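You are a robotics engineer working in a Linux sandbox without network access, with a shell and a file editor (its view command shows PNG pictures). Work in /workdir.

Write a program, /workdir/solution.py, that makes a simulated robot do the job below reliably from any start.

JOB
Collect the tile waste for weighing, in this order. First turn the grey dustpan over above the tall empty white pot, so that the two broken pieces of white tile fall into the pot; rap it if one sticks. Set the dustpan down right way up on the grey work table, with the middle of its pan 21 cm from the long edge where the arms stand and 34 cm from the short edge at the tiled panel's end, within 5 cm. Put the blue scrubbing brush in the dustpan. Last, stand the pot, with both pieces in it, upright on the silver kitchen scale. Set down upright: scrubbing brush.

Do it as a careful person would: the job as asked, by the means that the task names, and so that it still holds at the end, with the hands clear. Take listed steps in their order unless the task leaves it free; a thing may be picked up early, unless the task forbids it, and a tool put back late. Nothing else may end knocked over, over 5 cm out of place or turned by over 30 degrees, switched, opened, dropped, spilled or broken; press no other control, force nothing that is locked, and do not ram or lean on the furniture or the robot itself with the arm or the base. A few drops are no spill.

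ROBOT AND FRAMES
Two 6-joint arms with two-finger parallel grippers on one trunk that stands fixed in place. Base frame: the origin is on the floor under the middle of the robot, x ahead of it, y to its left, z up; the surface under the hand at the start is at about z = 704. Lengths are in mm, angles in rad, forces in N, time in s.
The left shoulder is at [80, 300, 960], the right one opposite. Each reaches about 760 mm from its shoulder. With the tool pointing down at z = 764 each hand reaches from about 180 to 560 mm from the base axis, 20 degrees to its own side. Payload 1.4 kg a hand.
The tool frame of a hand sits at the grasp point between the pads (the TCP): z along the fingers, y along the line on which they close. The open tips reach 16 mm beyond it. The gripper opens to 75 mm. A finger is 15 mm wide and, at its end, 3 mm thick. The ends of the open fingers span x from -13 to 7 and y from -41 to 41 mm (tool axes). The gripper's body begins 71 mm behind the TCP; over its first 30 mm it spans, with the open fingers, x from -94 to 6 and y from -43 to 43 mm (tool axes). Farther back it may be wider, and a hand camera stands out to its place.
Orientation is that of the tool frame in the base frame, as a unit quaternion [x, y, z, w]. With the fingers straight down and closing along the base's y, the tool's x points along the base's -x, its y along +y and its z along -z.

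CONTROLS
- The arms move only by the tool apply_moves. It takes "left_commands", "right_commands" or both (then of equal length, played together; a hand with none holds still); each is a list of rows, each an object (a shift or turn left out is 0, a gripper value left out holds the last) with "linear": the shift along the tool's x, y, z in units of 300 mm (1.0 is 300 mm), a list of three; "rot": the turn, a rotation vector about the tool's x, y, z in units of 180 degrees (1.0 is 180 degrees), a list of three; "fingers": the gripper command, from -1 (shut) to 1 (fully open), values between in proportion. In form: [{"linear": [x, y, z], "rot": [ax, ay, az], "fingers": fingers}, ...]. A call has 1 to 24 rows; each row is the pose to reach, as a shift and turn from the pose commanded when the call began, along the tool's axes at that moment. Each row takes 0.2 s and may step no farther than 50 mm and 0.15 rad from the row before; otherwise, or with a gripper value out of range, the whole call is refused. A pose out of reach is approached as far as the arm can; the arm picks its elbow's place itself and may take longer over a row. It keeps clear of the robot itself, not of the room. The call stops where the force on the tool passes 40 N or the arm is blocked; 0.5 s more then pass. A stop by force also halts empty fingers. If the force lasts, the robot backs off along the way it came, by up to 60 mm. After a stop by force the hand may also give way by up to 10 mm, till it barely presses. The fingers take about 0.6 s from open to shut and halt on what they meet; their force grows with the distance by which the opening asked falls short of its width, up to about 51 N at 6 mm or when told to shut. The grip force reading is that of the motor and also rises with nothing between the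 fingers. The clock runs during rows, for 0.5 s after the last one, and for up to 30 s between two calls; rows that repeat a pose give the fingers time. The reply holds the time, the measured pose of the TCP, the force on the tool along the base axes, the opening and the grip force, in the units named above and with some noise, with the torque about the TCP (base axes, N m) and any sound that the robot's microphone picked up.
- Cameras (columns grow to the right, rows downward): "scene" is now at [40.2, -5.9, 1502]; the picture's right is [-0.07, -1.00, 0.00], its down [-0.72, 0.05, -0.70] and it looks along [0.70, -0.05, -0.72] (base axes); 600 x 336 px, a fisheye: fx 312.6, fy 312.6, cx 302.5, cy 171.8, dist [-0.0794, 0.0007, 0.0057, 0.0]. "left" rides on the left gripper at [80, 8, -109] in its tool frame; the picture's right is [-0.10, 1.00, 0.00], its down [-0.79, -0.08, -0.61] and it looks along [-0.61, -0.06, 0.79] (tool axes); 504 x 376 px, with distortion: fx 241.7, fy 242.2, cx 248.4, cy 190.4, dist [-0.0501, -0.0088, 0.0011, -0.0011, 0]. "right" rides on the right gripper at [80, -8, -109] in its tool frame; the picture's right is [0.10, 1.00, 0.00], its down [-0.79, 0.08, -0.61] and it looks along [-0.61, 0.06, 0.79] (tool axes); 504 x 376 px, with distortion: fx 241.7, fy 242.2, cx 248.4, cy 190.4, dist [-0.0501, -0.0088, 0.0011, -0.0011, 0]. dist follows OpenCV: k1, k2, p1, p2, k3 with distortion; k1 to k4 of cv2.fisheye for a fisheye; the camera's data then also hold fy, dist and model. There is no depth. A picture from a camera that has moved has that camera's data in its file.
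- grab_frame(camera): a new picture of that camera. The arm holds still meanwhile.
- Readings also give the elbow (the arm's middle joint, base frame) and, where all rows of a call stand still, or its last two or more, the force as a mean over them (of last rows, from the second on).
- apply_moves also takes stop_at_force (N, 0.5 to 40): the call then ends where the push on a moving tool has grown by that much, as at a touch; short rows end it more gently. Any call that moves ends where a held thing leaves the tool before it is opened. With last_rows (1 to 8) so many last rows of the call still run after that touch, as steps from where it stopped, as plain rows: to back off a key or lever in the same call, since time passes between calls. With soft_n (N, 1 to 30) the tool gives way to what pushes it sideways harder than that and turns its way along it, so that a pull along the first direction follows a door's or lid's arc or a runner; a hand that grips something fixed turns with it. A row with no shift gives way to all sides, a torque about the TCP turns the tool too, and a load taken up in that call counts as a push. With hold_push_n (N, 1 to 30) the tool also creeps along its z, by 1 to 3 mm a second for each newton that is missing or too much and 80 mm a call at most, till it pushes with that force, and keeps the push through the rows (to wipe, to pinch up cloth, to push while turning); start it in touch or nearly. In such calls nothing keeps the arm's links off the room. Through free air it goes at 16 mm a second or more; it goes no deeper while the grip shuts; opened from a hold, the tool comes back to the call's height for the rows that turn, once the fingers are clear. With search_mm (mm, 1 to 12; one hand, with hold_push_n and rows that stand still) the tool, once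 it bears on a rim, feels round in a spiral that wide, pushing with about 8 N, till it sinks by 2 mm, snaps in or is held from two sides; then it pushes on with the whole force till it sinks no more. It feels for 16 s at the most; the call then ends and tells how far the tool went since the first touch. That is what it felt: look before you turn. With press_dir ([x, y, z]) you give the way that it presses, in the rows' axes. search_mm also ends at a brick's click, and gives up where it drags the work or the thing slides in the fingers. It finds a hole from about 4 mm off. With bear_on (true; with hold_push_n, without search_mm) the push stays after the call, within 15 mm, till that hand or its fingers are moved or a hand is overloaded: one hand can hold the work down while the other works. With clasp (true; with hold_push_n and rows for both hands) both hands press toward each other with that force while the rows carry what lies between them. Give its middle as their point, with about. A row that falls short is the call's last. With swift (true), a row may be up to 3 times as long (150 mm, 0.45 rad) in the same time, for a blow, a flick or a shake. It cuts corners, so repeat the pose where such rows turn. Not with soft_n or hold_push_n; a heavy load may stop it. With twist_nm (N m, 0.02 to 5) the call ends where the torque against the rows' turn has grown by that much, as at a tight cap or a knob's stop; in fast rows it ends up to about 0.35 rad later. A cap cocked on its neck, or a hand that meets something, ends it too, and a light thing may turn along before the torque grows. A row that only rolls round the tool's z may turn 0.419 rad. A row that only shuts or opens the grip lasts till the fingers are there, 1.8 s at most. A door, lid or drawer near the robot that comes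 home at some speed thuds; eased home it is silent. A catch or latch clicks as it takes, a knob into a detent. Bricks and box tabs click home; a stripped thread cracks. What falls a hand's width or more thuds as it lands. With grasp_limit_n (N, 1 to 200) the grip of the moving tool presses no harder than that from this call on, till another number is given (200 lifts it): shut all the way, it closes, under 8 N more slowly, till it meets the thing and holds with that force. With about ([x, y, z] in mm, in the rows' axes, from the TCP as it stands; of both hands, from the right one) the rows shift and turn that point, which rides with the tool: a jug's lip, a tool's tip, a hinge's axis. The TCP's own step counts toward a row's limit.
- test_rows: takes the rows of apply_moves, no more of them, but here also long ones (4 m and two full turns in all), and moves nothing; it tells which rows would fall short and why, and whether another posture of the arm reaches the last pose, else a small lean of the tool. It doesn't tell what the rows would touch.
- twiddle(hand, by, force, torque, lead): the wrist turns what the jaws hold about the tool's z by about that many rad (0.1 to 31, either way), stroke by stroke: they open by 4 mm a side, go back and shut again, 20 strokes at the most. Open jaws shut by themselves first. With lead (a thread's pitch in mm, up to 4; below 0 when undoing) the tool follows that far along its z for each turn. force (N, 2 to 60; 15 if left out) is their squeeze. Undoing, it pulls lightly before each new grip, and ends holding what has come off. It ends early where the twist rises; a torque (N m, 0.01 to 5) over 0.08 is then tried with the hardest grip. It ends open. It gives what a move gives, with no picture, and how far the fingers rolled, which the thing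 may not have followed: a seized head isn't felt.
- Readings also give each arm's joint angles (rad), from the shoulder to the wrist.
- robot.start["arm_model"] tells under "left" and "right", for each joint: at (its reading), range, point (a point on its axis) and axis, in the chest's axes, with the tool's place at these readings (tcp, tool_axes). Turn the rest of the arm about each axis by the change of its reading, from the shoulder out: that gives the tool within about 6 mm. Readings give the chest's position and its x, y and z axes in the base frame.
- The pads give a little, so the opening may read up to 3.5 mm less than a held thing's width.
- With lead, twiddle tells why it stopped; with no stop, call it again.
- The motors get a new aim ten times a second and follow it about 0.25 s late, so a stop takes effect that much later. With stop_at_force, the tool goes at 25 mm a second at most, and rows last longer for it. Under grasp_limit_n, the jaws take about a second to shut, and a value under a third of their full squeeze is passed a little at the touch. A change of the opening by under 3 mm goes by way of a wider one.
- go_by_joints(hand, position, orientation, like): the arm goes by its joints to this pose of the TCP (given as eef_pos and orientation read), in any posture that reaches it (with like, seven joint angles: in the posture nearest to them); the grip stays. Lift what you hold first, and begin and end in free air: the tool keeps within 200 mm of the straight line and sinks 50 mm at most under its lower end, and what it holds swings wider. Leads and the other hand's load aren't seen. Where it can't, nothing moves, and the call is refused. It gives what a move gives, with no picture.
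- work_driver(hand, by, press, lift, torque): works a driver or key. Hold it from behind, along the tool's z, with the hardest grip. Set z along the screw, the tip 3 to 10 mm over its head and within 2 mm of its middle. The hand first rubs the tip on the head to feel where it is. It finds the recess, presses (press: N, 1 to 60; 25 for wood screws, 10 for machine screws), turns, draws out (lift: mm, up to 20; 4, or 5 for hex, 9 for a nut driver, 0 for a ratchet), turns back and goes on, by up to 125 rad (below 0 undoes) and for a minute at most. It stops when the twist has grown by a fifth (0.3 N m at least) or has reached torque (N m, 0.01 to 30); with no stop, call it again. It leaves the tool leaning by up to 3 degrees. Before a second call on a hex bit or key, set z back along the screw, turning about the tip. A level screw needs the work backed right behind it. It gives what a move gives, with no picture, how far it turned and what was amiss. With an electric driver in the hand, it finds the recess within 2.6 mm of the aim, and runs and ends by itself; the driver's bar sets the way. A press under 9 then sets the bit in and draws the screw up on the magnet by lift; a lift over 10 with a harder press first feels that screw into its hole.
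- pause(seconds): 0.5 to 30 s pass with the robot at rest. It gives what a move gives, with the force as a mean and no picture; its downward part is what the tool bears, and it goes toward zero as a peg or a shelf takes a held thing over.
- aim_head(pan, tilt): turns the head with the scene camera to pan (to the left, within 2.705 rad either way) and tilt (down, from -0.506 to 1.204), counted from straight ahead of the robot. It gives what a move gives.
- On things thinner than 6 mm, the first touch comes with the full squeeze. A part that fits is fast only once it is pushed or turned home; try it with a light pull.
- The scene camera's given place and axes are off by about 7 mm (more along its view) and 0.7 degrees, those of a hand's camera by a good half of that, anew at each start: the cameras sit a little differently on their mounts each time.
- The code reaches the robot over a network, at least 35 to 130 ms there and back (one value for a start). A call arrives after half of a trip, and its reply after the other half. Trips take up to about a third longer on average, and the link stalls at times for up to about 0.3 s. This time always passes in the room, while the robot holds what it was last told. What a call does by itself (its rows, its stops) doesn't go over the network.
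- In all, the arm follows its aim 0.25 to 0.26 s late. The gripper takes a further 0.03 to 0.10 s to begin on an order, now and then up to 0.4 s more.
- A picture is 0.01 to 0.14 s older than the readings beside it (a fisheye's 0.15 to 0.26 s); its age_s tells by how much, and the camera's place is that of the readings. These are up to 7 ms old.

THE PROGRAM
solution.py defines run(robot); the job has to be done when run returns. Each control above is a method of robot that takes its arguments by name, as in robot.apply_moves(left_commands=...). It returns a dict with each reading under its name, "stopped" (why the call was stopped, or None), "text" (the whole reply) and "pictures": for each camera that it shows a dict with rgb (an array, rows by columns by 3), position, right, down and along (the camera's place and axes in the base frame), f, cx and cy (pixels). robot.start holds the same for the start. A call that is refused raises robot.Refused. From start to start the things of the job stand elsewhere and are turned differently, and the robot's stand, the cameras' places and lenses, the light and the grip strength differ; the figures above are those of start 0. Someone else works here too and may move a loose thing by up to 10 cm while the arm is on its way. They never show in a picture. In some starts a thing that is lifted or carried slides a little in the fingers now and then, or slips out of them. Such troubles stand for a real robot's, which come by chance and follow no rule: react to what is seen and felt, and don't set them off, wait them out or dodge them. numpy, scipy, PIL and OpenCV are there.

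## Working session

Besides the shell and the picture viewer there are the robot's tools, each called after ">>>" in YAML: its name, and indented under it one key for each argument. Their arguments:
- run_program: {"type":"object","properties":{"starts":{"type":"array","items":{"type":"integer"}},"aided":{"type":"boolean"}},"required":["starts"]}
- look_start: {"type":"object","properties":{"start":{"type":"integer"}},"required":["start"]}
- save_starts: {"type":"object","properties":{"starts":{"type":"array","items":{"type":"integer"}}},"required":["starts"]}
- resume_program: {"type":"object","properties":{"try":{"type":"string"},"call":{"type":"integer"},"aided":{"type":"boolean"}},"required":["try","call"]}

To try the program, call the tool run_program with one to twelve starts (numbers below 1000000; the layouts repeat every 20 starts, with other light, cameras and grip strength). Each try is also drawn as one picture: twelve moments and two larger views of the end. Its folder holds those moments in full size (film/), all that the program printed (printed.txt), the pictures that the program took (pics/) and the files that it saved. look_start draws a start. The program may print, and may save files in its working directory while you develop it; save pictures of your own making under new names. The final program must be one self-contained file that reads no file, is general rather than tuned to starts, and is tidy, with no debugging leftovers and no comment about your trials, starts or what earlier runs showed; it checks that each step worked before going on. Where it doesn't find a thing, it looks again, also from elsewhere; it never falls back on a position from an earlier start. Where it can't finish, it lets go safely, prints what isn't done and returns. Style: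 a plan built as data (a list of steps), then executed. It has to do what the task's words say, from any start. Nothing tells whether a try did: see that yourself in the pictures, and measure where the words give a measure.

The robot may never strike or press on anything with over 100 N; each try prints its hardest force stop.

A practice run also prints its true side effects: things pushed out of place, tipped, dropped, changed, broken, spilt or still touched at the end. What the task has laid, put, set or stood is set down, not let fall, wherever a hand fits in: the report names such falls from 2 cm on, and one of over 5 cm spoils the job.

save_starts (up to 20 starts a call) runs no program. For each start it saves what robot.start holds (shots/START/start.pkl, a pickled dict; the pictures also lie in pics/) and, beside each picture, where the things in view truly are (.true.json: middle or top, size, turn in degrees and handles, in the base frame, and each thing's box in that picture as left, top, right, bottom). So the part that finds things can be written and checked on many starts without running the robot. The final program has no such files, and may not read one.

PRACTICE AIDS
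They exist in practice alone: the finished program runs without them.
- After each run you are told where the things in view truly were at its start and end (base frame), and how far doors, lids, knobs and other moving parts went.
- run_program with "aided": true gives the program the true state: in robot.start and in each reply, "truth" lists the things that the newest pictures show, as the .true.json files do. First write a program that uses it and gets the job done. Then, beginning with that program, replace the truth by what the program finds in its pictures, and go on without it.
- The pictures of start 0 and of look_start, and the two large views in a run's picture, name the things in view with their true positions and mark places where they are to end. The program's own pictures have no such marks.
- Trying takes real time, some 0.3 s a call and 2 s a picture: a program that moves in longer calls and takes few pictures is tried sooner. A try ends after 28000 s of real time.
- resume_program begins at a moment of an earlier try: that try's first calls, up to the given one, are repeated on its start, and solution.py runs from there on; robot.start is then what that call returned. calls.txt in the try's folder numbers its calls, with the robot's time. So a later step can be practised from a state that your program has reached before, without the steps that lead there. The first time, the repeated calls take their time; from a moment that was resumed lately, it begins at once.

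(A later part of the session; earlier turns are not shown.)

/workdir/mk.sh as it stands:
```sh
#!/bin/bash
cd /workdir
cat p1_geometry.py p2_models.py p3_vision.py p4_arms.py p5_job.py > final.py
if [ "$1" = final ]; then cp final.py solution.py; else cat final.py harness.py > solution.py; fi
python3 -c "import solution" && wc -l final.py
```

```bash
cd /workdir && cat p5_job.py
```

```text
# ---------------------------------------------------------------- the work place

@dataclass
class Thing:
    xs: tuple                 # where on the table to look for it
    ys: tuple
    yaws: range
    sure: float               # the least quality of a true fit in the scene camera
    sure_near: float = 0.0    # and in a hand's camera
    widths: tuple = ()        # what the fingers read when they hold it
    opening: float = 0.0      # of the fingers, on the way to it and from it
    clearance: float = 0.0    # the rise that takes the fingers clear of it
    alike: tuple = ()         # turns after which it looks much the same from afar


THINGS = {
    "table": Thing((160, 440), (380, 700), range(-20, 21, 2), 0.6),
    "dustpan": Thing((330, 720), (-250, 480), range(-180, 180, 6), 0.58, 0.6, (1.2, 7), 44, 65),
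    "brush": Thing((240, 720), (-100, 640), range(-180, 180, 10), 0.36, 0.4, (12, 34), 66, 60, (180,)),
    "pot": Thing((300, 720), (-620, 300), range(1), 0.4, 0.42, (1.5, 9), 48, 75),
    "scale": Thing((260, 680), (-620, 100), range(-90, 90, 6), 0.55),
}
# On its bristles, with one end up on a wall, level on top of walls, on its side:
# the height of its middle, its pitch, its roll, and how much better it must fit to be believed.
BRUSH_LIES = [(50, 0, 0, 0), (77, 22, 0, 0.1), (77, -22, 0, 0.1), (98, 0, 0, 0.2), (24, -5, 106, 0.11), (24, -5, -106, 0.11)]
HEAD_AIM = {"pan": 0.0, "tilt": 1.1}


class Places(dict):
    """The poses of the things that have been found, as the scene camera has them."""

    def __missing__(self, name):
        raise Mishap(f"the {name} is not to be seen")


class Job:
    """The robot and what it has found out."""

    def __init__(self, robot):
        self.robot, self.readings = robot, dict(robot.aim_head(**HEAD_AIM))
        self.left, self.right = self.arms = [Arm(robot, hand, self.readings) for hand in SIDE]
        self.poses, self.eye_error, self.table_views = Places(), None, []
        self.pieces, self.turns, self.emptied, self.pot_brought = [], 0, False, False

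    def look(self, camera):
        picture = self.robot.grab_frame(camera=camera)["pictures"][camera]
        view = View(picture, np.concatenate([arm.walls() for arm in self.arms]))
        if camera == "scene":
            view.eye[2] -= self.eye_error or 0
        return view

    def find(self, view, name):
        """The pose of a thing anywhere on the table, or None."""
        thing, shape, fits = THINGS[name], SHAPES[name], []
        guesses = candidates(view, shape, thing.xs, thing.ys, thing.yaws)
        guesses += [guesses[0] @ turn(yaw) for yaw in thing.alike]
        if name in self.poses:
            guesses.append(self.poses[name])
        for guess in guesses:
            covariance = doubt(guess, (6, 6, 2), (0.4, 0.4, 3)) + (0 if view.fisheye else doubt(guess, 12, 3, view.eye))
            pose, quality = fit(view, shape, guess, covariance)
            fits.append((quality * min(1, view.share(shape, pose) / 0.45), pose))
        quality, pose = max(fits, key=lambda f: f[0])
        if name == "brush" and view.fisheye and quality > 0.2:
            score, lying = max(brush_lies(view, pose), key=lambda f: f[0])
            if score > max(quality, thing.sure) and not stands(lying):
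                return lying
        return upright(pose) if quality > (thing.sure if view.fisheye else 0.58) else None

    def search(self, name):
        """Look for a thing from elsewhere: with the head turned, then with each hand's camera."""
        for pan in (0.4, -0.4):
            self.robot.aim_head(pan=pan, tilt=0.85)
            pose = self.find(self.look("scene"), name)
            self.robot.aim_head(**HEAD_AIM)
            if pose is not None:
                return pose
        for arm in self.arms if THINGS[name].sure_near else ():
            arm.look_out()
            pose = self.find(self.look(arm.hand), name)
            arm.park()
            if pose is not None:
                return on_table(*pose[:2, 3], yaw_of(pose))
        return None

    def survey(self):
        """Swing both arms aside and find everything anew."""
        self.right.park()
        self.left.park()
        view = self.look("scene")
        if self.eye_error is None:
            pan = self.find(view, "dustpan")
            if pan is not None:
                self.eye_error = fit(view, SHAPES["dustpan"], pan, doubt(pan, 12, (0.6, 0.6, 2)))[0][2, 3] - TABLE_Z
                view.eye[2] -= self.eye_error
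        bare = view
        for name in THINGS:
            if name == "table" and name in self.poses:
                continue
            pose = self.find(bare if name == "scale" else view, name)
            pose = self.search(name) if pose is None else pose
            if pose is None:
                self.poses.pop(name, None)
            else:
                self.poses[name], bare = pose, bare.behind(SHAPES[name], pose)
        self.table_views[1:] = [bare]
        return view

    def review(self):
        """See how the job stands."""
        if self.left.load == "dustpan":
            view, pan = self.sight_load(self.left), self.left.load_pose
        else:
            view, pan = self.survey(), self.poses["dustpan"]
        if not self.emptied:
            self.pieces = pieces_in(view, pan)
            self.emptied = self.turns > 0 and not self.pieces

    def pick(self, arm, name, grasp, stations, opening=None):
        """Close in through the stations, looking at each, and take hold; all poses are in the thing's frame."""
        thing, seen = THINGS[name], self.poses[name]
        arm.fingers(opening or thing.opening)
        first = seen @ stations[0]
        arm.move(arm.gateway(), reachable(arm.hand, shift(z=max(0, 860 - first[2, 3])) @ first), mm=45, degrees=8)
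        mm, degrees = (14, 14, 8), 3.0
        for station in stations + [grasp]:
            for _ in range(4):
                target = reachable(arm.hand, righted(seen, grasp) @ station)
                arm.move(target, mm=20)
                arm.settle(target, tries=3 if station is grasp else 1)
                covariance = doubt(seen, mm, (0, 0, degrees)) + doubt(seen, 0, degrees, arm.tool[:3, 3])
                pose = unspun(name, fit_near(self.look(arm.hand), name, seen, covariance), seen)
                off = apart(seen @ grasp, pose @ grasp)[0]
                seen, (mm, degrees) = pose, (5, 1.5) if station is stations[0] else (4, 0.8)
                if off < (5 if station is grasp else 25):
                    break
        arm.fingers(0)
        if not thing.widths[0] < arm.opening < thing.widths[1]:
            raise Mishap(f"the fingers missed the {name}")
        arm.load, arm.grasp = name, inv(righted(seen, grasp)) @ arm.tool
        arm.bias = twist_between(self.poses[name] @ arm.grasp, arm.tool)

    def sight_load(self, arm):
        """See with the scene camera where the load truly is."""
        view, shape, guess = self.look("scene"), SHAPES[arm.load], arm.load_pose
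        if view.share(shape, guess) < 0.2:
            return view
        for mm, degrees in ((9, 3.5), (16, 9)):
            pose, quality = fit(view, shape, guess, doubt(guess, (mm, mm, 0.6 * mm), degrees, arm.tool[:3, 3]))
            if quality > THINGS[arm.load].sure:
                arm.bias = twist_between(unspun(arm.load, pose, guess) @ arm.grasp, arm.tool)
                return view
        raise Mishap(f"the {arm.load} has shifted in the fingers")

    def aim(self, arm, target):
        """See where the load is, and whether the thing it is bound for still stands where it stood."""
        view = self.sight_load(arm).behind(SHAPES[arm.load], arm.load_pose)
        shape, guess = SHAPES[target], self.poses[target]
        if view.share(shape, guess) > 0.3:
            pose, quality = fit(view, shape, guess, doubt(guess, (8, 8, 1), (0.3, 0.3, 1)))
            if quality < THINGS[target].sure:
                pose = self.find(view, target)
            if pose is None or apart(pose, guess)[0] > 130:
                raise Mishap(f"the {target} is not where it was")
            self.poses[target] = upright(pose)

    def aim_near(self, arm, target):
        """See with the hand's camera how the load lies in the fingers, and where the thing beneath it is."""
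        view, tool = self.look(arm.hand), arm.tool
        guess = tool @ inv(arm.grasp)
        load = fit_near(view, arm.load, guess, doubt(guess, 5, 4, tool[:3, 3]))
        guess = tool @ inv(twisted(tool, -arm.bias)) @ self.poses[target]
        pose = fit_near(view.behind(SHAPES[arm.load], load), target, guess, doubt(guess, (22, 22, 14), 4.5, tool[:3, 3]))
        arm.grasp, arm.bias = inv(load) @ tool, twist_between(self.poses[target] @ inv(pose) @ tool, tool)

    def let_go(self):
        """Put back what the hands hold, and take them clear."""
        for arm in self.arms:
            if arm.load:
                home = self.poses[arm.load]
                height = np.clip(arm.load_pose[2, 3] - home[2, 3], 25, POT_HEIGHT + 70)
                arm.carry(shift(z=height) @ home, shift(z=25) @ home, mm=20, degrees=5)
                arm.set_down(home)
            elif arm.opening < 40:
                arm.fingers(45)
            arm.park()


def fit_near(view, name, guess, covariance):
    """A thing's pose by a hand's camera; if it fits but poorly, it may lean or lie the other way round."""
    pose, quality = fit(view, SHAPES[name], guess, covariance)
    wider = covariance + doubt(guess, 4, 10, place(guess, (0, 0, 40)))
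    for yaw in (0, *THINGS[name].alike):
        if quality < 0.6:
            other, better = fit(view, SHAPES[name], guess @ turn(yaw), wider)
            if better > max(quality + 0.1, 0.55):
                pose, quality = other @ turn(-yaw), better
    if quality < THINGS[name].sure_near:
        raise Mishap(f"the {name} is not where it was")
    return pose


def brush_lies(view, seen):
    """Scores and poses of the brush for the ways it may lie along the line of sight to where it was seen."""
    middle, fits = place(seen, (0, 0, 50)), []
    sight = (view.eye - middle) / (view.eye - middle)[2]
    for yaw, (height, pitch, roll, handicap) in product((0, 180), BRUSH_LIES):
        pivot = middle + sight * (TABLE_Z + height - middle[2])
        guess = shift(*pivot) @ turn(yaw_of(seen) + yaw, pitch, roll) @ shift(z=-50)
        covariance = doubt(guess, (9, 9, 2), (1, 1, 11), pivot)
        if pitch and not roll:
            covariance += doubt(guess, 0, (3.5, 3.5, 0), place(guess, (75 * np.sign(pitch), 0, 0)))
        pose, quality = fit(view, SHAPES["brush"], guess, covariance)
        fits.append((quality - handicap, pose))
    return fits


def stands(pose):
    return tilt_of(pose) < 12 and pose[2, 3] < TABLE_Z + 25


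def upright(pose):
    return shift(*pose[:3, 3]) @ turn(yaw_of(pose))


def righted(pose, grasp):
    """A thing that leans to one side is taken as the closing fingers will set it right, about the grasp."""
    yaw, pitch, roll = Rotation.from_matrix(pose[:3, :3]).as_euler("ZYX", degrees=True)
    if not 12 < abs(roll) < 75:
        return pose
    return shift(*place(pose, grasp[:3, 3])) @ turn(yaw, pitch) @ shift(*-grasp[:3, 3])


def unspun(name, pose, guess):
    """The pot looks alike from all sides, so it keeps the turn it was given."""
    return pose @ turn(yaw_of(inv(pose) @ guess)) if name == "pot" else pose


# ---------------------------------------------------------------- the steps

PAN_GRASP = shift(-31, 121, 23) @ turn(0, -42) @ DOWN
PAN_STATIONS = [shift(-69, -61, 92) @ PAN_GRASP, shift(-14, 0, 57) @ PAN_GRASP]
POUR_RANGE = 590


@dataclass
class Tip:
    """A pose of the dustpan over the pot."""
    angles: tuple             # yaw from the arm's bearing, pitch, roll
    height: float             # of the pan's lowest corner above the rim
    pace: float               # degrees a row on the way there
    sighted: bool = False     # checked by the scene camera before going on

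    def pose(self, job, spout, lift=0):
        """With this point of the pan over the pot's middle, turned aside as far as the arm's reach demands."""
        pot, (yaw, pitch, roll) = job.poses["pot"], self.angles
        options = []
        for aside in range(-16, 17, 4):
            for steeper in range(-9, 10, 3) if pitch > 15 and roll else [0]:
                pan = turn(bearing("left", pot) + yaw + aside, pitch + steeper, roll) @ inv(shift(*spout))
                low = place(pan, SHAPES["dustpan"].walls)[..., 2].min()
                pan = shift(*pot[:3, 3]) @ shift(z=POT_HEIGHT + self.height + lift - low) @ pan
                strain = 0.15 * np.exp(-10 * ease("left", shift(z=SAG) @ job.left.tool_for(pan)))
                options.append((strain + 0.004 * abs(aside) + 0.008 * abs(steeper), pan))
        return min(options, key=lambda option: option[0])[1]


# What lies on the lip slides off as the pan tilts. What the lip's ridge holds back gathers at the
# right wall and topples from there as the pan turns over; the wall is kept level, or it would slide.
TILT = [Tip((15, 1, 0), 38, 5, True), Tip((15, 12, 0), 28, 3, True), Tip((15, 30, 0), 16, 1.2), Tip((10, 12, 0), 35, 3)]
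GATHER = [Tip((2, 10, 30), 40, 3), Tip((-8, 10, 52), 40, 3, True)]
TURN_OVER = [Tip((-11, 8, 72), 36, 3, True), Tip((-13, 7, 88), 30, 2.5, True), Tip((-14, 7, 97), 24, 1.5),
             Tip((-14, 8, 104), 30, 1), Tip((-6, 22, 108), 36, 2), Tip((4, 35, 116), 36, 2)]


def pot_grasp(pot):
    """On the right side of the rim, deep and leaning like the wall; in the frame of a pot with no yaw."""
    return turn(bearing("right", pot) - 8) @ shift(0, -62, 94) @ turn(0, 0, 5) @ turn(0, -20) @ DOWN


def lift_pot(job, rise):
    start = job.poses["pot"] = shift(*job.poses["pot"][:3, 3])
    grasp = pot_grasp(start)
    job.pick(job.right, "pot", grasp, [shift(0, 25, 135) @ grasp, shift(z=75) @ grasp])
    job.right.carry(shift(z=rise + 10) @ start, mm=12)
    job.right.settle(job.right.tool_for(shift(z=rise) @ start), 6, 3, 1)


def pot_at(job, position):
    """The held pot's pose at this place, turned with the arm's bearing."""
    spot = shift(*position)
    return spot @ turn(bearing("right", spot) - bearing("right", job.poses["pot"]))


def pan_goal(job):
    """The pan's frame with the middle of the pan 210 mm from the long edge and 340 mm from the short one."""
    return job.poses["table"] @ shift(210, -340) @ shift(-10)


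def gap(points, pose, xs, ys):
    """The distance of points from a rectangle in the pose's frame."""
    local = place(inv(pose), points)[..., :2]
    return norm(local - np.clip(local, (xs[0], ys[0]), (xs[1], ys[1])), axis=-1)


def pan_gap(points, pan):
    return np.minimum(gap(points, pan, (-80, 133), (-122, 122)), gap(points, pan, (-209, -80), (-12, 12)))


def pour_distance(position):
    return norm(from_shoulder("left", position)[:2])


def bring_pot_near(job):
    arm, start = job.right, job.poses["pot"][:3, 3]
    spots = start + box(range(-160, 41, 5), range(-60, 161, 5), [0])
    ways = start + np.linspace(0.3, 1, 8)[:, None, None] * (spots - start)
    room = np.min([pan_gap(ways, job.poses["dustpan"]).min(0), pan_gap(spots, pan_goal(job)),
                   gap(spots, job.poses["scale"], (-110, 110), (-85, 85)),
                   place(inv(job.poses["table"]), spots)[:, 0] + 24], 0) - POT_RADIUS
    excess = np.array([max(0, pour_distance(s) - POUR_RANGE + 25) for s in spots])
    spot = spots[np.argmin(excess + 3 * np.maximum(0, 28 - room) + 0.1 * norm(spots - start, axis=1))]
    lift_pot(job, 20)
    spot = pot_at(job, spot)
    arm.carry(shift(z=20) @ spot, mm=20)
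    job.sight_load(arm)
    arm.settle(arm.tool_for(shift(z=20) @ spot), 3, 2, 2)
    arm.set_down(spot)
    job.poses["pot"], job.pot_brought = spot, True


def pot_is_near(job):
    return job.emptied or pour_distance(job.poses["pot"][:3, 3]) < POUR_RANGE + 35 * job.pot_brought


def lift_pan(job, height):
    arm = job.left
    job.pick(arm, "dustpan", PAN_GRASP, PAN_STATIONS)
    arm.move(shift(10, 0, 55) @ twisted(arm.tool, np.radians([0, 0, 0, -6, -3, 0])), mm=12)
    arm.carry(shift(z=height) @ job.poses["dustpan"], mm=25)


def tip_pan(job, tips, spout):
    arm = job.left
    for tip in tips:
        arm.carry(tip.pose(job, spout), degrees=tip.pace)
        if tip.sighted:
            job.aim(arm, "pot")
            arm.settle(arm.tool_for(tip.pose(job, spout)), 5, 2, 2)


def empty_pan(job):
    arm = job.left
    if not arm.load:
        lift_pan(job, POT_HEIGHT + 45)
    job.aim(arm, "pot")
    foremost = job.pieces[0] if job.pieces else (0, -36, 0)
    tip_pan(job, TILT, (168, foremost[1] - 4, 0))
    tip_pan(job, GATHER, (88, -122, 10))
    gathered = pieces_in(job.sight_load(arm), arm.load_pose)
    spout = (np.mean(gathered or [(63, 0, 0)], 0)[0] + 4, -122, 54)
    tip_pan(job, TURN_OVER, spout)
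    if job.turns:
        arm.rap()
    job.turns += 1
    back = [tip.pose(job, spout, min(8 * k, 25)) for k, tip in enumerate((GATHER + TURN_OVER)[::-1])]
    arm.carry(*back[1:], TILT[0].pose(job, (150, -80, 0), 25), mm=35, degrees=6)


def pan_is_empty(job):
    return job.emptied


def place_pan(job):
    arm, goal = job.left, pan_goal(job)
    if not arm.load:
        lift_pan(job, 40)
    arm.carry(shift(z=arm.load_pose[2, 3] - TABLE_Z) @ goal, mm=35, degrees=7)
    job.sight_load(arm)
    arm.carry(shift(z=30) @ goal, mm=20)
    job.sight_load(arm)
    arm.settle(arm.tool_for(shift(z=25) @ goal), 4, 2, 2)
    arm.set_down(goal)
    job.poses["dustpan"] = goal


def pan_is_placed(job):
    return job.emptied and not job.left.load and apart(job.poses["dustpan"], pan_goal(job))[0] < 28


def brush_way(brush, grasp, pan, spot):
    """Up, round the way the wrist can turn, and then low and endways over the level part of the pan's wall."""
    lifted = shift(z=62) @ on_table(*brush[:2, 3], yaw_of(brush))
    swing = yaw_of(spot @ grasp @ DOWN) - yaw_of(lifted @ grasp @ DOWN)
    aside = (inv(pan) @ brush)[1, 3]
    crossing = [pan @ shift(-50, share * aside, 60) @ inv(pan) @ spot for share in (0.85, 0.15)]
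    return [shift(z=16) @ lifted, lifted @ turn(swing / 2), lifted @ turn(swing), *crossing, shift(z=65) @ spot]


def best_brush_way(brush, pan):
    """The grasp and the place in the pan that the left arm finds easiest."""
    options = []
    for flip, lean, roll in product((0, 180), range(-30, 31, 15), range(-24, 25, 12)):
        grasp = shift(-10, 0, 71) @ turn(flip, lean, roll) @ DOWN
        for across, skew in product((90, -90), range(-32, 33, 16)):
            spot = pan @ shift(6, 0, 3) @ turn(across + skew)
            way = [pose @ grasp for pose in [brush, *brush_way(brush, grasp, pan, spot), spot]]
            comfort = min(0.3, *(ease("left", pose) for pose in route(way, 80, 25)))
            fuss = 0.002 * (abs(lean) + abs(skew)) + 0.005 * abs(roll) + 0.001 * apart(*way[1:3])[1]
            options.append((comfort - fuss, grasp, spot))
    return max(options, key=lambda option: option[0])[1:]


def inspect_brush(job):
    """Tell how the brush lies, by the scene camera and the hand's together."""
    arm, seen, fits = job.left, job.poses["brush"], []
    lies = brush_lies(job.look("scene"), seen)
    arm.fingers(75)
    above = shift(*place(seen, (0, 0, 50))[:2], 890) @ turn(bearing("left", seen)) @ DOWN
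    arm.move(arm.gateway(), reachable("left", above), mm=45, degrees=8)
    view = job.look("left")
    for score, pose in lies:
        covariance = doubt(pose, (12, 12, 5), 3, place(pose, (0, 0, 50))) + doubt(pose, 0, 3, arm.tool[:3, 3])
        fits.append((score + 2 * fit(view, SHAPES["brush"], pose, covariance)[1], pose))
    job.poses["brush"] = max(fits, key=lambda f: f[0])[1]


def drawn_back(tool):
    """The way on which fingers that lie nearly level leave the handle's loop."""
    back = -unit(tool[:3, 2] * (1, 1, 0))
    return [shift(*60 * back) @ tool, shift(*95 * back + (0, 0, 20)) @ tool]


def stand_brush_up(job):
    """Take the lying brush by its handle and roll it, beside the pan, till it settles on its bristles."""
    arm, brush, pan, handle = job.left, job.poses["brush"], job.poses["dustpan"], shift(-10, 0, 74.5)
    side, spot, options = np.sign(brush[2, 1]), place(pan, (0, 235, 0)), []
    for flip, lean, swing in product((0, 180), range(-30, 31, 15), range(-200, 201, 20)):
        grasp = handle @ turn(0, 0, -94 * side) @ shift(z=5) @ turn(flip, lean) @ DOWN
        way = [shift(z=80) @ brush]
        for share, roll, height in ((0.5, 106, 96), (1, 106, 96), (1, 24, 92), (1, 24, 78)):
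            way.append(shift(*spot + (0, 0, height)) @ turn(yaw_of(brush) + share * swing, 0, roll * side) @ inv(handle))
        tools = [pose @ grasp for pose in [brush, *way]]
        comfort = min(0.2, *(ease("left", pose) for pose in route(tools + drawn_back(tools[-1]), 80, 25)))
        room = min(60, pan_gap(place(tools[-1], (-43, 0, -150)), pan))
        options.append((comfort + 0.001 * room - 0.004 * abs(lean) - 0.0002 * abs(swing), grasp, way))
    _, grasp, way = max(options, key=lambda option: option[0])
    job.pick(arm, "brush", grasp, [grasp @ shift(z=-100), grasp @ shift(z=-55)], opening=38)
    arm.carry(*way[:-1], mm=20)
    arm.settle(arm.tool_for(way[-2]), 4, 2, 2)
    arm.carry(way[-1], mm=8)
    arm.load = None
    arm.fingers(44)
    arm.move(*drawn_back(arm.tool), mm=15)


def place_brush(job):
    inspect_brush(job)
    arm, brush, pan = job.left, job.poses["brush"], job.poses["dustpan"]
    if tilt_of(brush) > 75:
        return stand_brush_up(job)
    grasp, spot = best_brush_way(brush, pan)
    job.pick(arm, "brush", grasp, [shift(z=85) @ grasp, shift(z=45) @ grasp])
    way = brush_way(brush, grasp, pan, spot)
    arm.carry(way[0], mm=15)
    arm.carry(*way[1:], degrees=7)
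    job.aim_near(arm, "dustpan")
    arm.settle(arm.tool_for(shift(z=65) @ spot), 4, 2, 2)
    arm.set_down(spot)
    job.poses["brush"] = spot


def brush_is_in_pan(job):
    ends = place(job.poses["brush"], [(-75, 0, 0), (75, 0, 0)])
    return stands(job.poses["brush"]) and gap(ends, job.poses["dustpan"], (-75, 95), (-118, 118)).max() == 0


def scale_middle(job):
    return place(job.poses["scale"], (18, 0, SCALE_HEIGHT))


def weigh_pot(job):
    arm = job.right
    lift_pot(job, 45)
    job.aim(arm, "scale")
    arm.carry(shift(z=30) @ pot_at(job, scale_middle(job)), mm=20)
    job.aim(arm, "scale")
    spot = pot_at(job, scale_middle(job))
    arm.settle(arm.tool_for(shift(z=30) @ spot), 3, 2, 2)
    arm.set_down(spot)
    job.poses["pot"] = spot


def pot_is_on_scale(job):
    return norm((job.poses["pot"][:3, 3] - scale_middle(job))[:2]) < 28


@dataclass(frozen=True)
class Step:
    title: str
    do: Callable
    is_done: Callable


PLAN = [
    Step("bring the pot within the left arm's range", bring_pot_near, pot_is_near),
    Step("turn the dustpan over above the pot", empty_pan, pan_is_empty),
    Step("set the dustpan down at its place", place_pan, pan_is_placed),
    Step("put the brush in the dustpan", place_brush, brush_is_in_pan),
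    Step("stand the pot on the scale", weigh_pot, pot_is_on_scale),
]
TRIES = 8


def run(robot):
    """After every step and every mishap, look again and take the first step that is not done or was broken off."""
    job, to_do, begun, troubled, tries = Job(robot), list(PLAN), None, False, Counter()
    while to_do and tries[to_do[0]] < TRIES:
        try:
            if troubled:
                job.let_go()
            job.review()
            to_do, troubled = list(PLAN), False
            while to_do and to_do[0] is not begun and to_do[0].is_done(job):
                to_do.pop(0)
            if to_do:
                begun = to_do[0]
                begun.do(job)
                begun = None
        except Mishap as mishap:
            print(f"Trouble: {mishap}.")
            troubled = True
        tries.update(to_do[:1])
    if to_do:
        with suppress(Mishap):
            job.let_go()
        print("Not done:", "; ".join(step.title for step in to_do))
    elif new_pieces_on(job.poses["table"], *job.table_views):
        print("Not done: a piece of tile lies on the table, not in the pot")
    else:
        print("Done.")
```

```bash
cd /workdir && cp final.py old/final_047.py && ./mk.sh && cat harness.py && cat chk.py
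```

```text
1110 final.py


# ---- development harness
import pickle as _pk, sys as _sys, builtins as _b
np.set_printoptions(precision=1, suppress=True, linewidth=200)
_L = []; _K = {}; _J = [None]; _aim = {}
def _say(*a): _b.print(re.sub(r'(?<=\S) +', ' ', re.sub(r'\.(?=[ \]])', '', ' '.join(map(str, a)))).replace('[ ', '['), file=open('full.txt', 'a'))
def print(*a): _say('PRINT', *a); _b.print(*a)
def _who():
    f, out = _sys._getframe(2), []
    while f:
        n = f.f_code.co_name
        if n == '_run': break
        if n[0] not in '_<' and n not in ('send', 'run', 'look'): out.append(n)
        f = f.f_back
    return '/'.join(out[::-1][-4:]) if 'run' else ''
def _note(r):
    t = r.get('truth') or []
    if isinstance(t, dict): t = t['things']
    out = {}
    for x in t:
        n = x['name'] + (' top' if 'top' in x else '')
        if n == 'broken tile piece': n = 'tri' if x['size'][0] > 80 else 'quad'
        out[n] = x
    _K.update(out); return out
from scipy.optimize import least_squares as _lsq
def _pan6(t, guess):
    d = t['dustpan']; c = np.array(d['centre']); h = np.array(d['handles'][0]); top = t.get('dustpan top'); k = np.array([1, 1, 1, .01, .01, .01])
    def res(x):
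        T = twisted(guess, x * k)
        r = [place(T, (-38, 0, 32)) - c, place(T, (-156, 0, 49)) - h, [2 * (tilt_of(T) - d['tilt'])], x[3:] * .02]
        if top: r.append(place(T, (0, 0, 5)) - top['top'])
        return np.concatenate(r)
    return twisted(guess, _lsq(res, np.full(6, .01)).x * k)
def _pourlog(t, r):
    if 'dustpan' not in t or _J[0] is None or _J[0].left.load != 'dustpan': return
    H = frame(r['left_eef_pos'], Rotation.from_quat(r['left_orientation']).as_matrix())
    T = _pan6(t, H @ inv(_J[0].left.grasp)); rim = np.array(_K['mixing pot']['centre']) + (0, 0, 65); e = Rotation.from_matrix(T[:3, :3]).as_euler('ZYX', degrees=True)
    Y = turn(-e[0])
    _say('      TRUE pan', e, 'corner', place(Y, place(T, (133, -122, 1)) - rim).round(), *[f"{n} in pan {place(inv(T), t[n]['centre']).round()} pot {place(Y, t[n]['centre'] - rim).round()}" for n in ('tri', 'quad') if n in t])
_init = Job.__init__
def _i(s, *a): _J[0] = s; _init(s, *a)
Job.__init__ = _i
class _Spy:
    def __init__(s, robot): s._r = robot; s.start = robot.start; s.Refused = robot.Refused; s.read = dict(robot.start); _note(robot.start)
    def __getattr__(s, n):
        def _call(**kw):
            r = getattr(s._r, n)(**kw); t = _note(r)
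            if n == 'grab_frame':
                c = kw['camera']
                _L.append(dict(cam=c, pic=r['pictures'][c], truth=t, tag=_who(), fits=[], r={k: v for k, v in s.read.items() if k not in ('pictures', 'truth', 'arm_model')}))
                _say('  PIC', len(_L) - 1, c, _who(), ' | '.join(f"{k[-6:]} {np.array(t[k]['centre'])} t{t[k].get('tilt')}" for k in ('dustpan', 'mixing pot', 'scrubbing brush', 'tri', 'quad') if k in t))
            else:
                s.read.update(r)
                if n == 'apply_moves':
                    h = 'left' if 'left_commands' in kw else 'right'; rows = kw[h + '_commands']
                    R = Rotation.from_quat(r[h + '_orientation']) * Rotation.from_euler('y', 180, degrees=True)
                    H = frame(r[h + '_eef_pos'], Rotation.from_quat(r[h + '_orientation']).as_matrix()); m = re.search(r"arm can: rows? (\d+)", r['text']); row = rows[int(m.group(1)) - 1 if m else -1]
                    _aim[h] = H if r['stopped'] or h not in _aim else _aim[h] @ frame(np.array(row.get('linear', [0] * 3)) * 300, Rotation.from_rotvec(np.array(row.get('rot', [0] * 3)) * np.pi).as_matrix())
                    lag = twist_between(H, _aim[h]) * np.r_[1, 1, 1, 57.3, 57.3, 57.3]
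                    extra = [l for l in r['text'].split('\n') if any(w in l for w in ('sound', 'hear', 'short', 'reach'))]
                    _say(f"{r['time_s']:6.1f}", h[0], _who(), len(rows), np.array(r[h + '_eef_pos']), R.as_euler('ZYX', degrees=True), 'w', r[h + '_gripper_width'], 'F', np.array(r[h + '_wrist_force']).round(), 'lag', lag.round(), 'ease %.2f %.2f' % (ease(h, H), ease(h, _aim[h])), r['stopped'] or '', *extra)
                    if 'scrubbing brush' in t and ('brush_up' in _who() and 'pick' not in _who() or 'park' in _who() and t['scrubbing brush']['tilt']): b = t['scrubbing brush']; _say('      TRUE brush', np.array(b['centre']), b['tilt'], b['yaw'], np.array(b['handles'][0]))
                    if 'empty_pan' in _who() or 'tip_pan' in _who(): _pourlog(t, r)
            return r
        return _call
_fit = fit
def fit(view, shape, guess, covariance):
    T, q = _fit(view, shape, guess, covariance)
    n = [k for k in SHAPES if SHAPES[k] is shape][0]
    _L[-1]['fits'].append((n, guess, covariance, T, q)); _L[-1]['eye'] = view.eye.copy(); _L[-1]['blockers'] = view.blockers
    if 'find' not in _who(): _say('    fit', n, 'q %.2f sh %.2f' % (q, view.share(shape, T)), T[:3, 3], Rotation.from_matrix(T[:3, :3]).as_euler('ZYX', degrees=True), 'moved', (T - guess)[:3, 3], '%.1f' % apart(T, guess)[1])
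    return T, q
_find = Job.find
def _f(s, view, name, *a, **k):
    T = _find(s, view, name, *a, **k)
    _say('    find', name, None if T is None else (T[:3, 3], round(yaw_of(T))), sorted([round(float(f[4]), 2) for f in _L[-1]['fits'] if f[0] == name])[::-1][:5]); return T
Job.find = _f
_pin = pieces_in
def pieces_in(view, pan):
    p = _pin(view, pan); _L[-1]['pan'] = pan; _say('    pieces', np.array(p).round().tolist()); return p
_run = run
def run(robot):
    try: _run(_Spy(robot))
    finally: _pk.dump(_L, open('log.pkl', 'wb'))
import pickle,glob,sys,re,numpy as np
np.set_printoptions(precision=0,suppress=True)
for r in sorted(sum([glob.glob('runs/'+p+'*') for p in sys.argv[1:]],[])):
    try: L=pickle.load(open(r+'/log.pkl','rb'))
    except Exception as e: print(r,'no log'); continue
    K={};P={}
    for e in L:
        K.update(e['truth'])
        for n in('tri','quad'):
            if n in e['truth'] and 'mixing pot' in K: P[n]=np.array(K[n]['centre'])-K['mixing pot']['centre']
    txt=open(r+'/full.txt').read()
    tr=[l[6:].replace('Trouble: the ','') for l in txt.split('\n') if l.startswith('PRINT')]
    lows={n:min([float(m) for m in re.findall(r'fit %s q (\S+)'%n,txt)] or [9]) for n in('dustpan','pot','brush','scale')}
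    s=r[5:]
    if K:
        g=np.array(K['work table front strip top']['top'])+(70,270,5)
        inp={n:('in' if np.hypot(*p[:2])<60 and p[2]<20 else str(p)) for n,p in P.items()}
        s+=f" {inp.get('tri')} {inp.get('quad')} pan{(K['dustpan top']['top']-g)[:2]} br{np.array(K['scrubbing brush']['centre'])-K['dustpan top']['top']}t{K['scrubbing brush'].get('tilt')} pot{np.array(K['mixing pot']['centre'])-K['kitchen scale pan top']['top']}"
    print(s,'q',*lows.values(),'reach',txt.count('out of reach'),'|',*tr)
```

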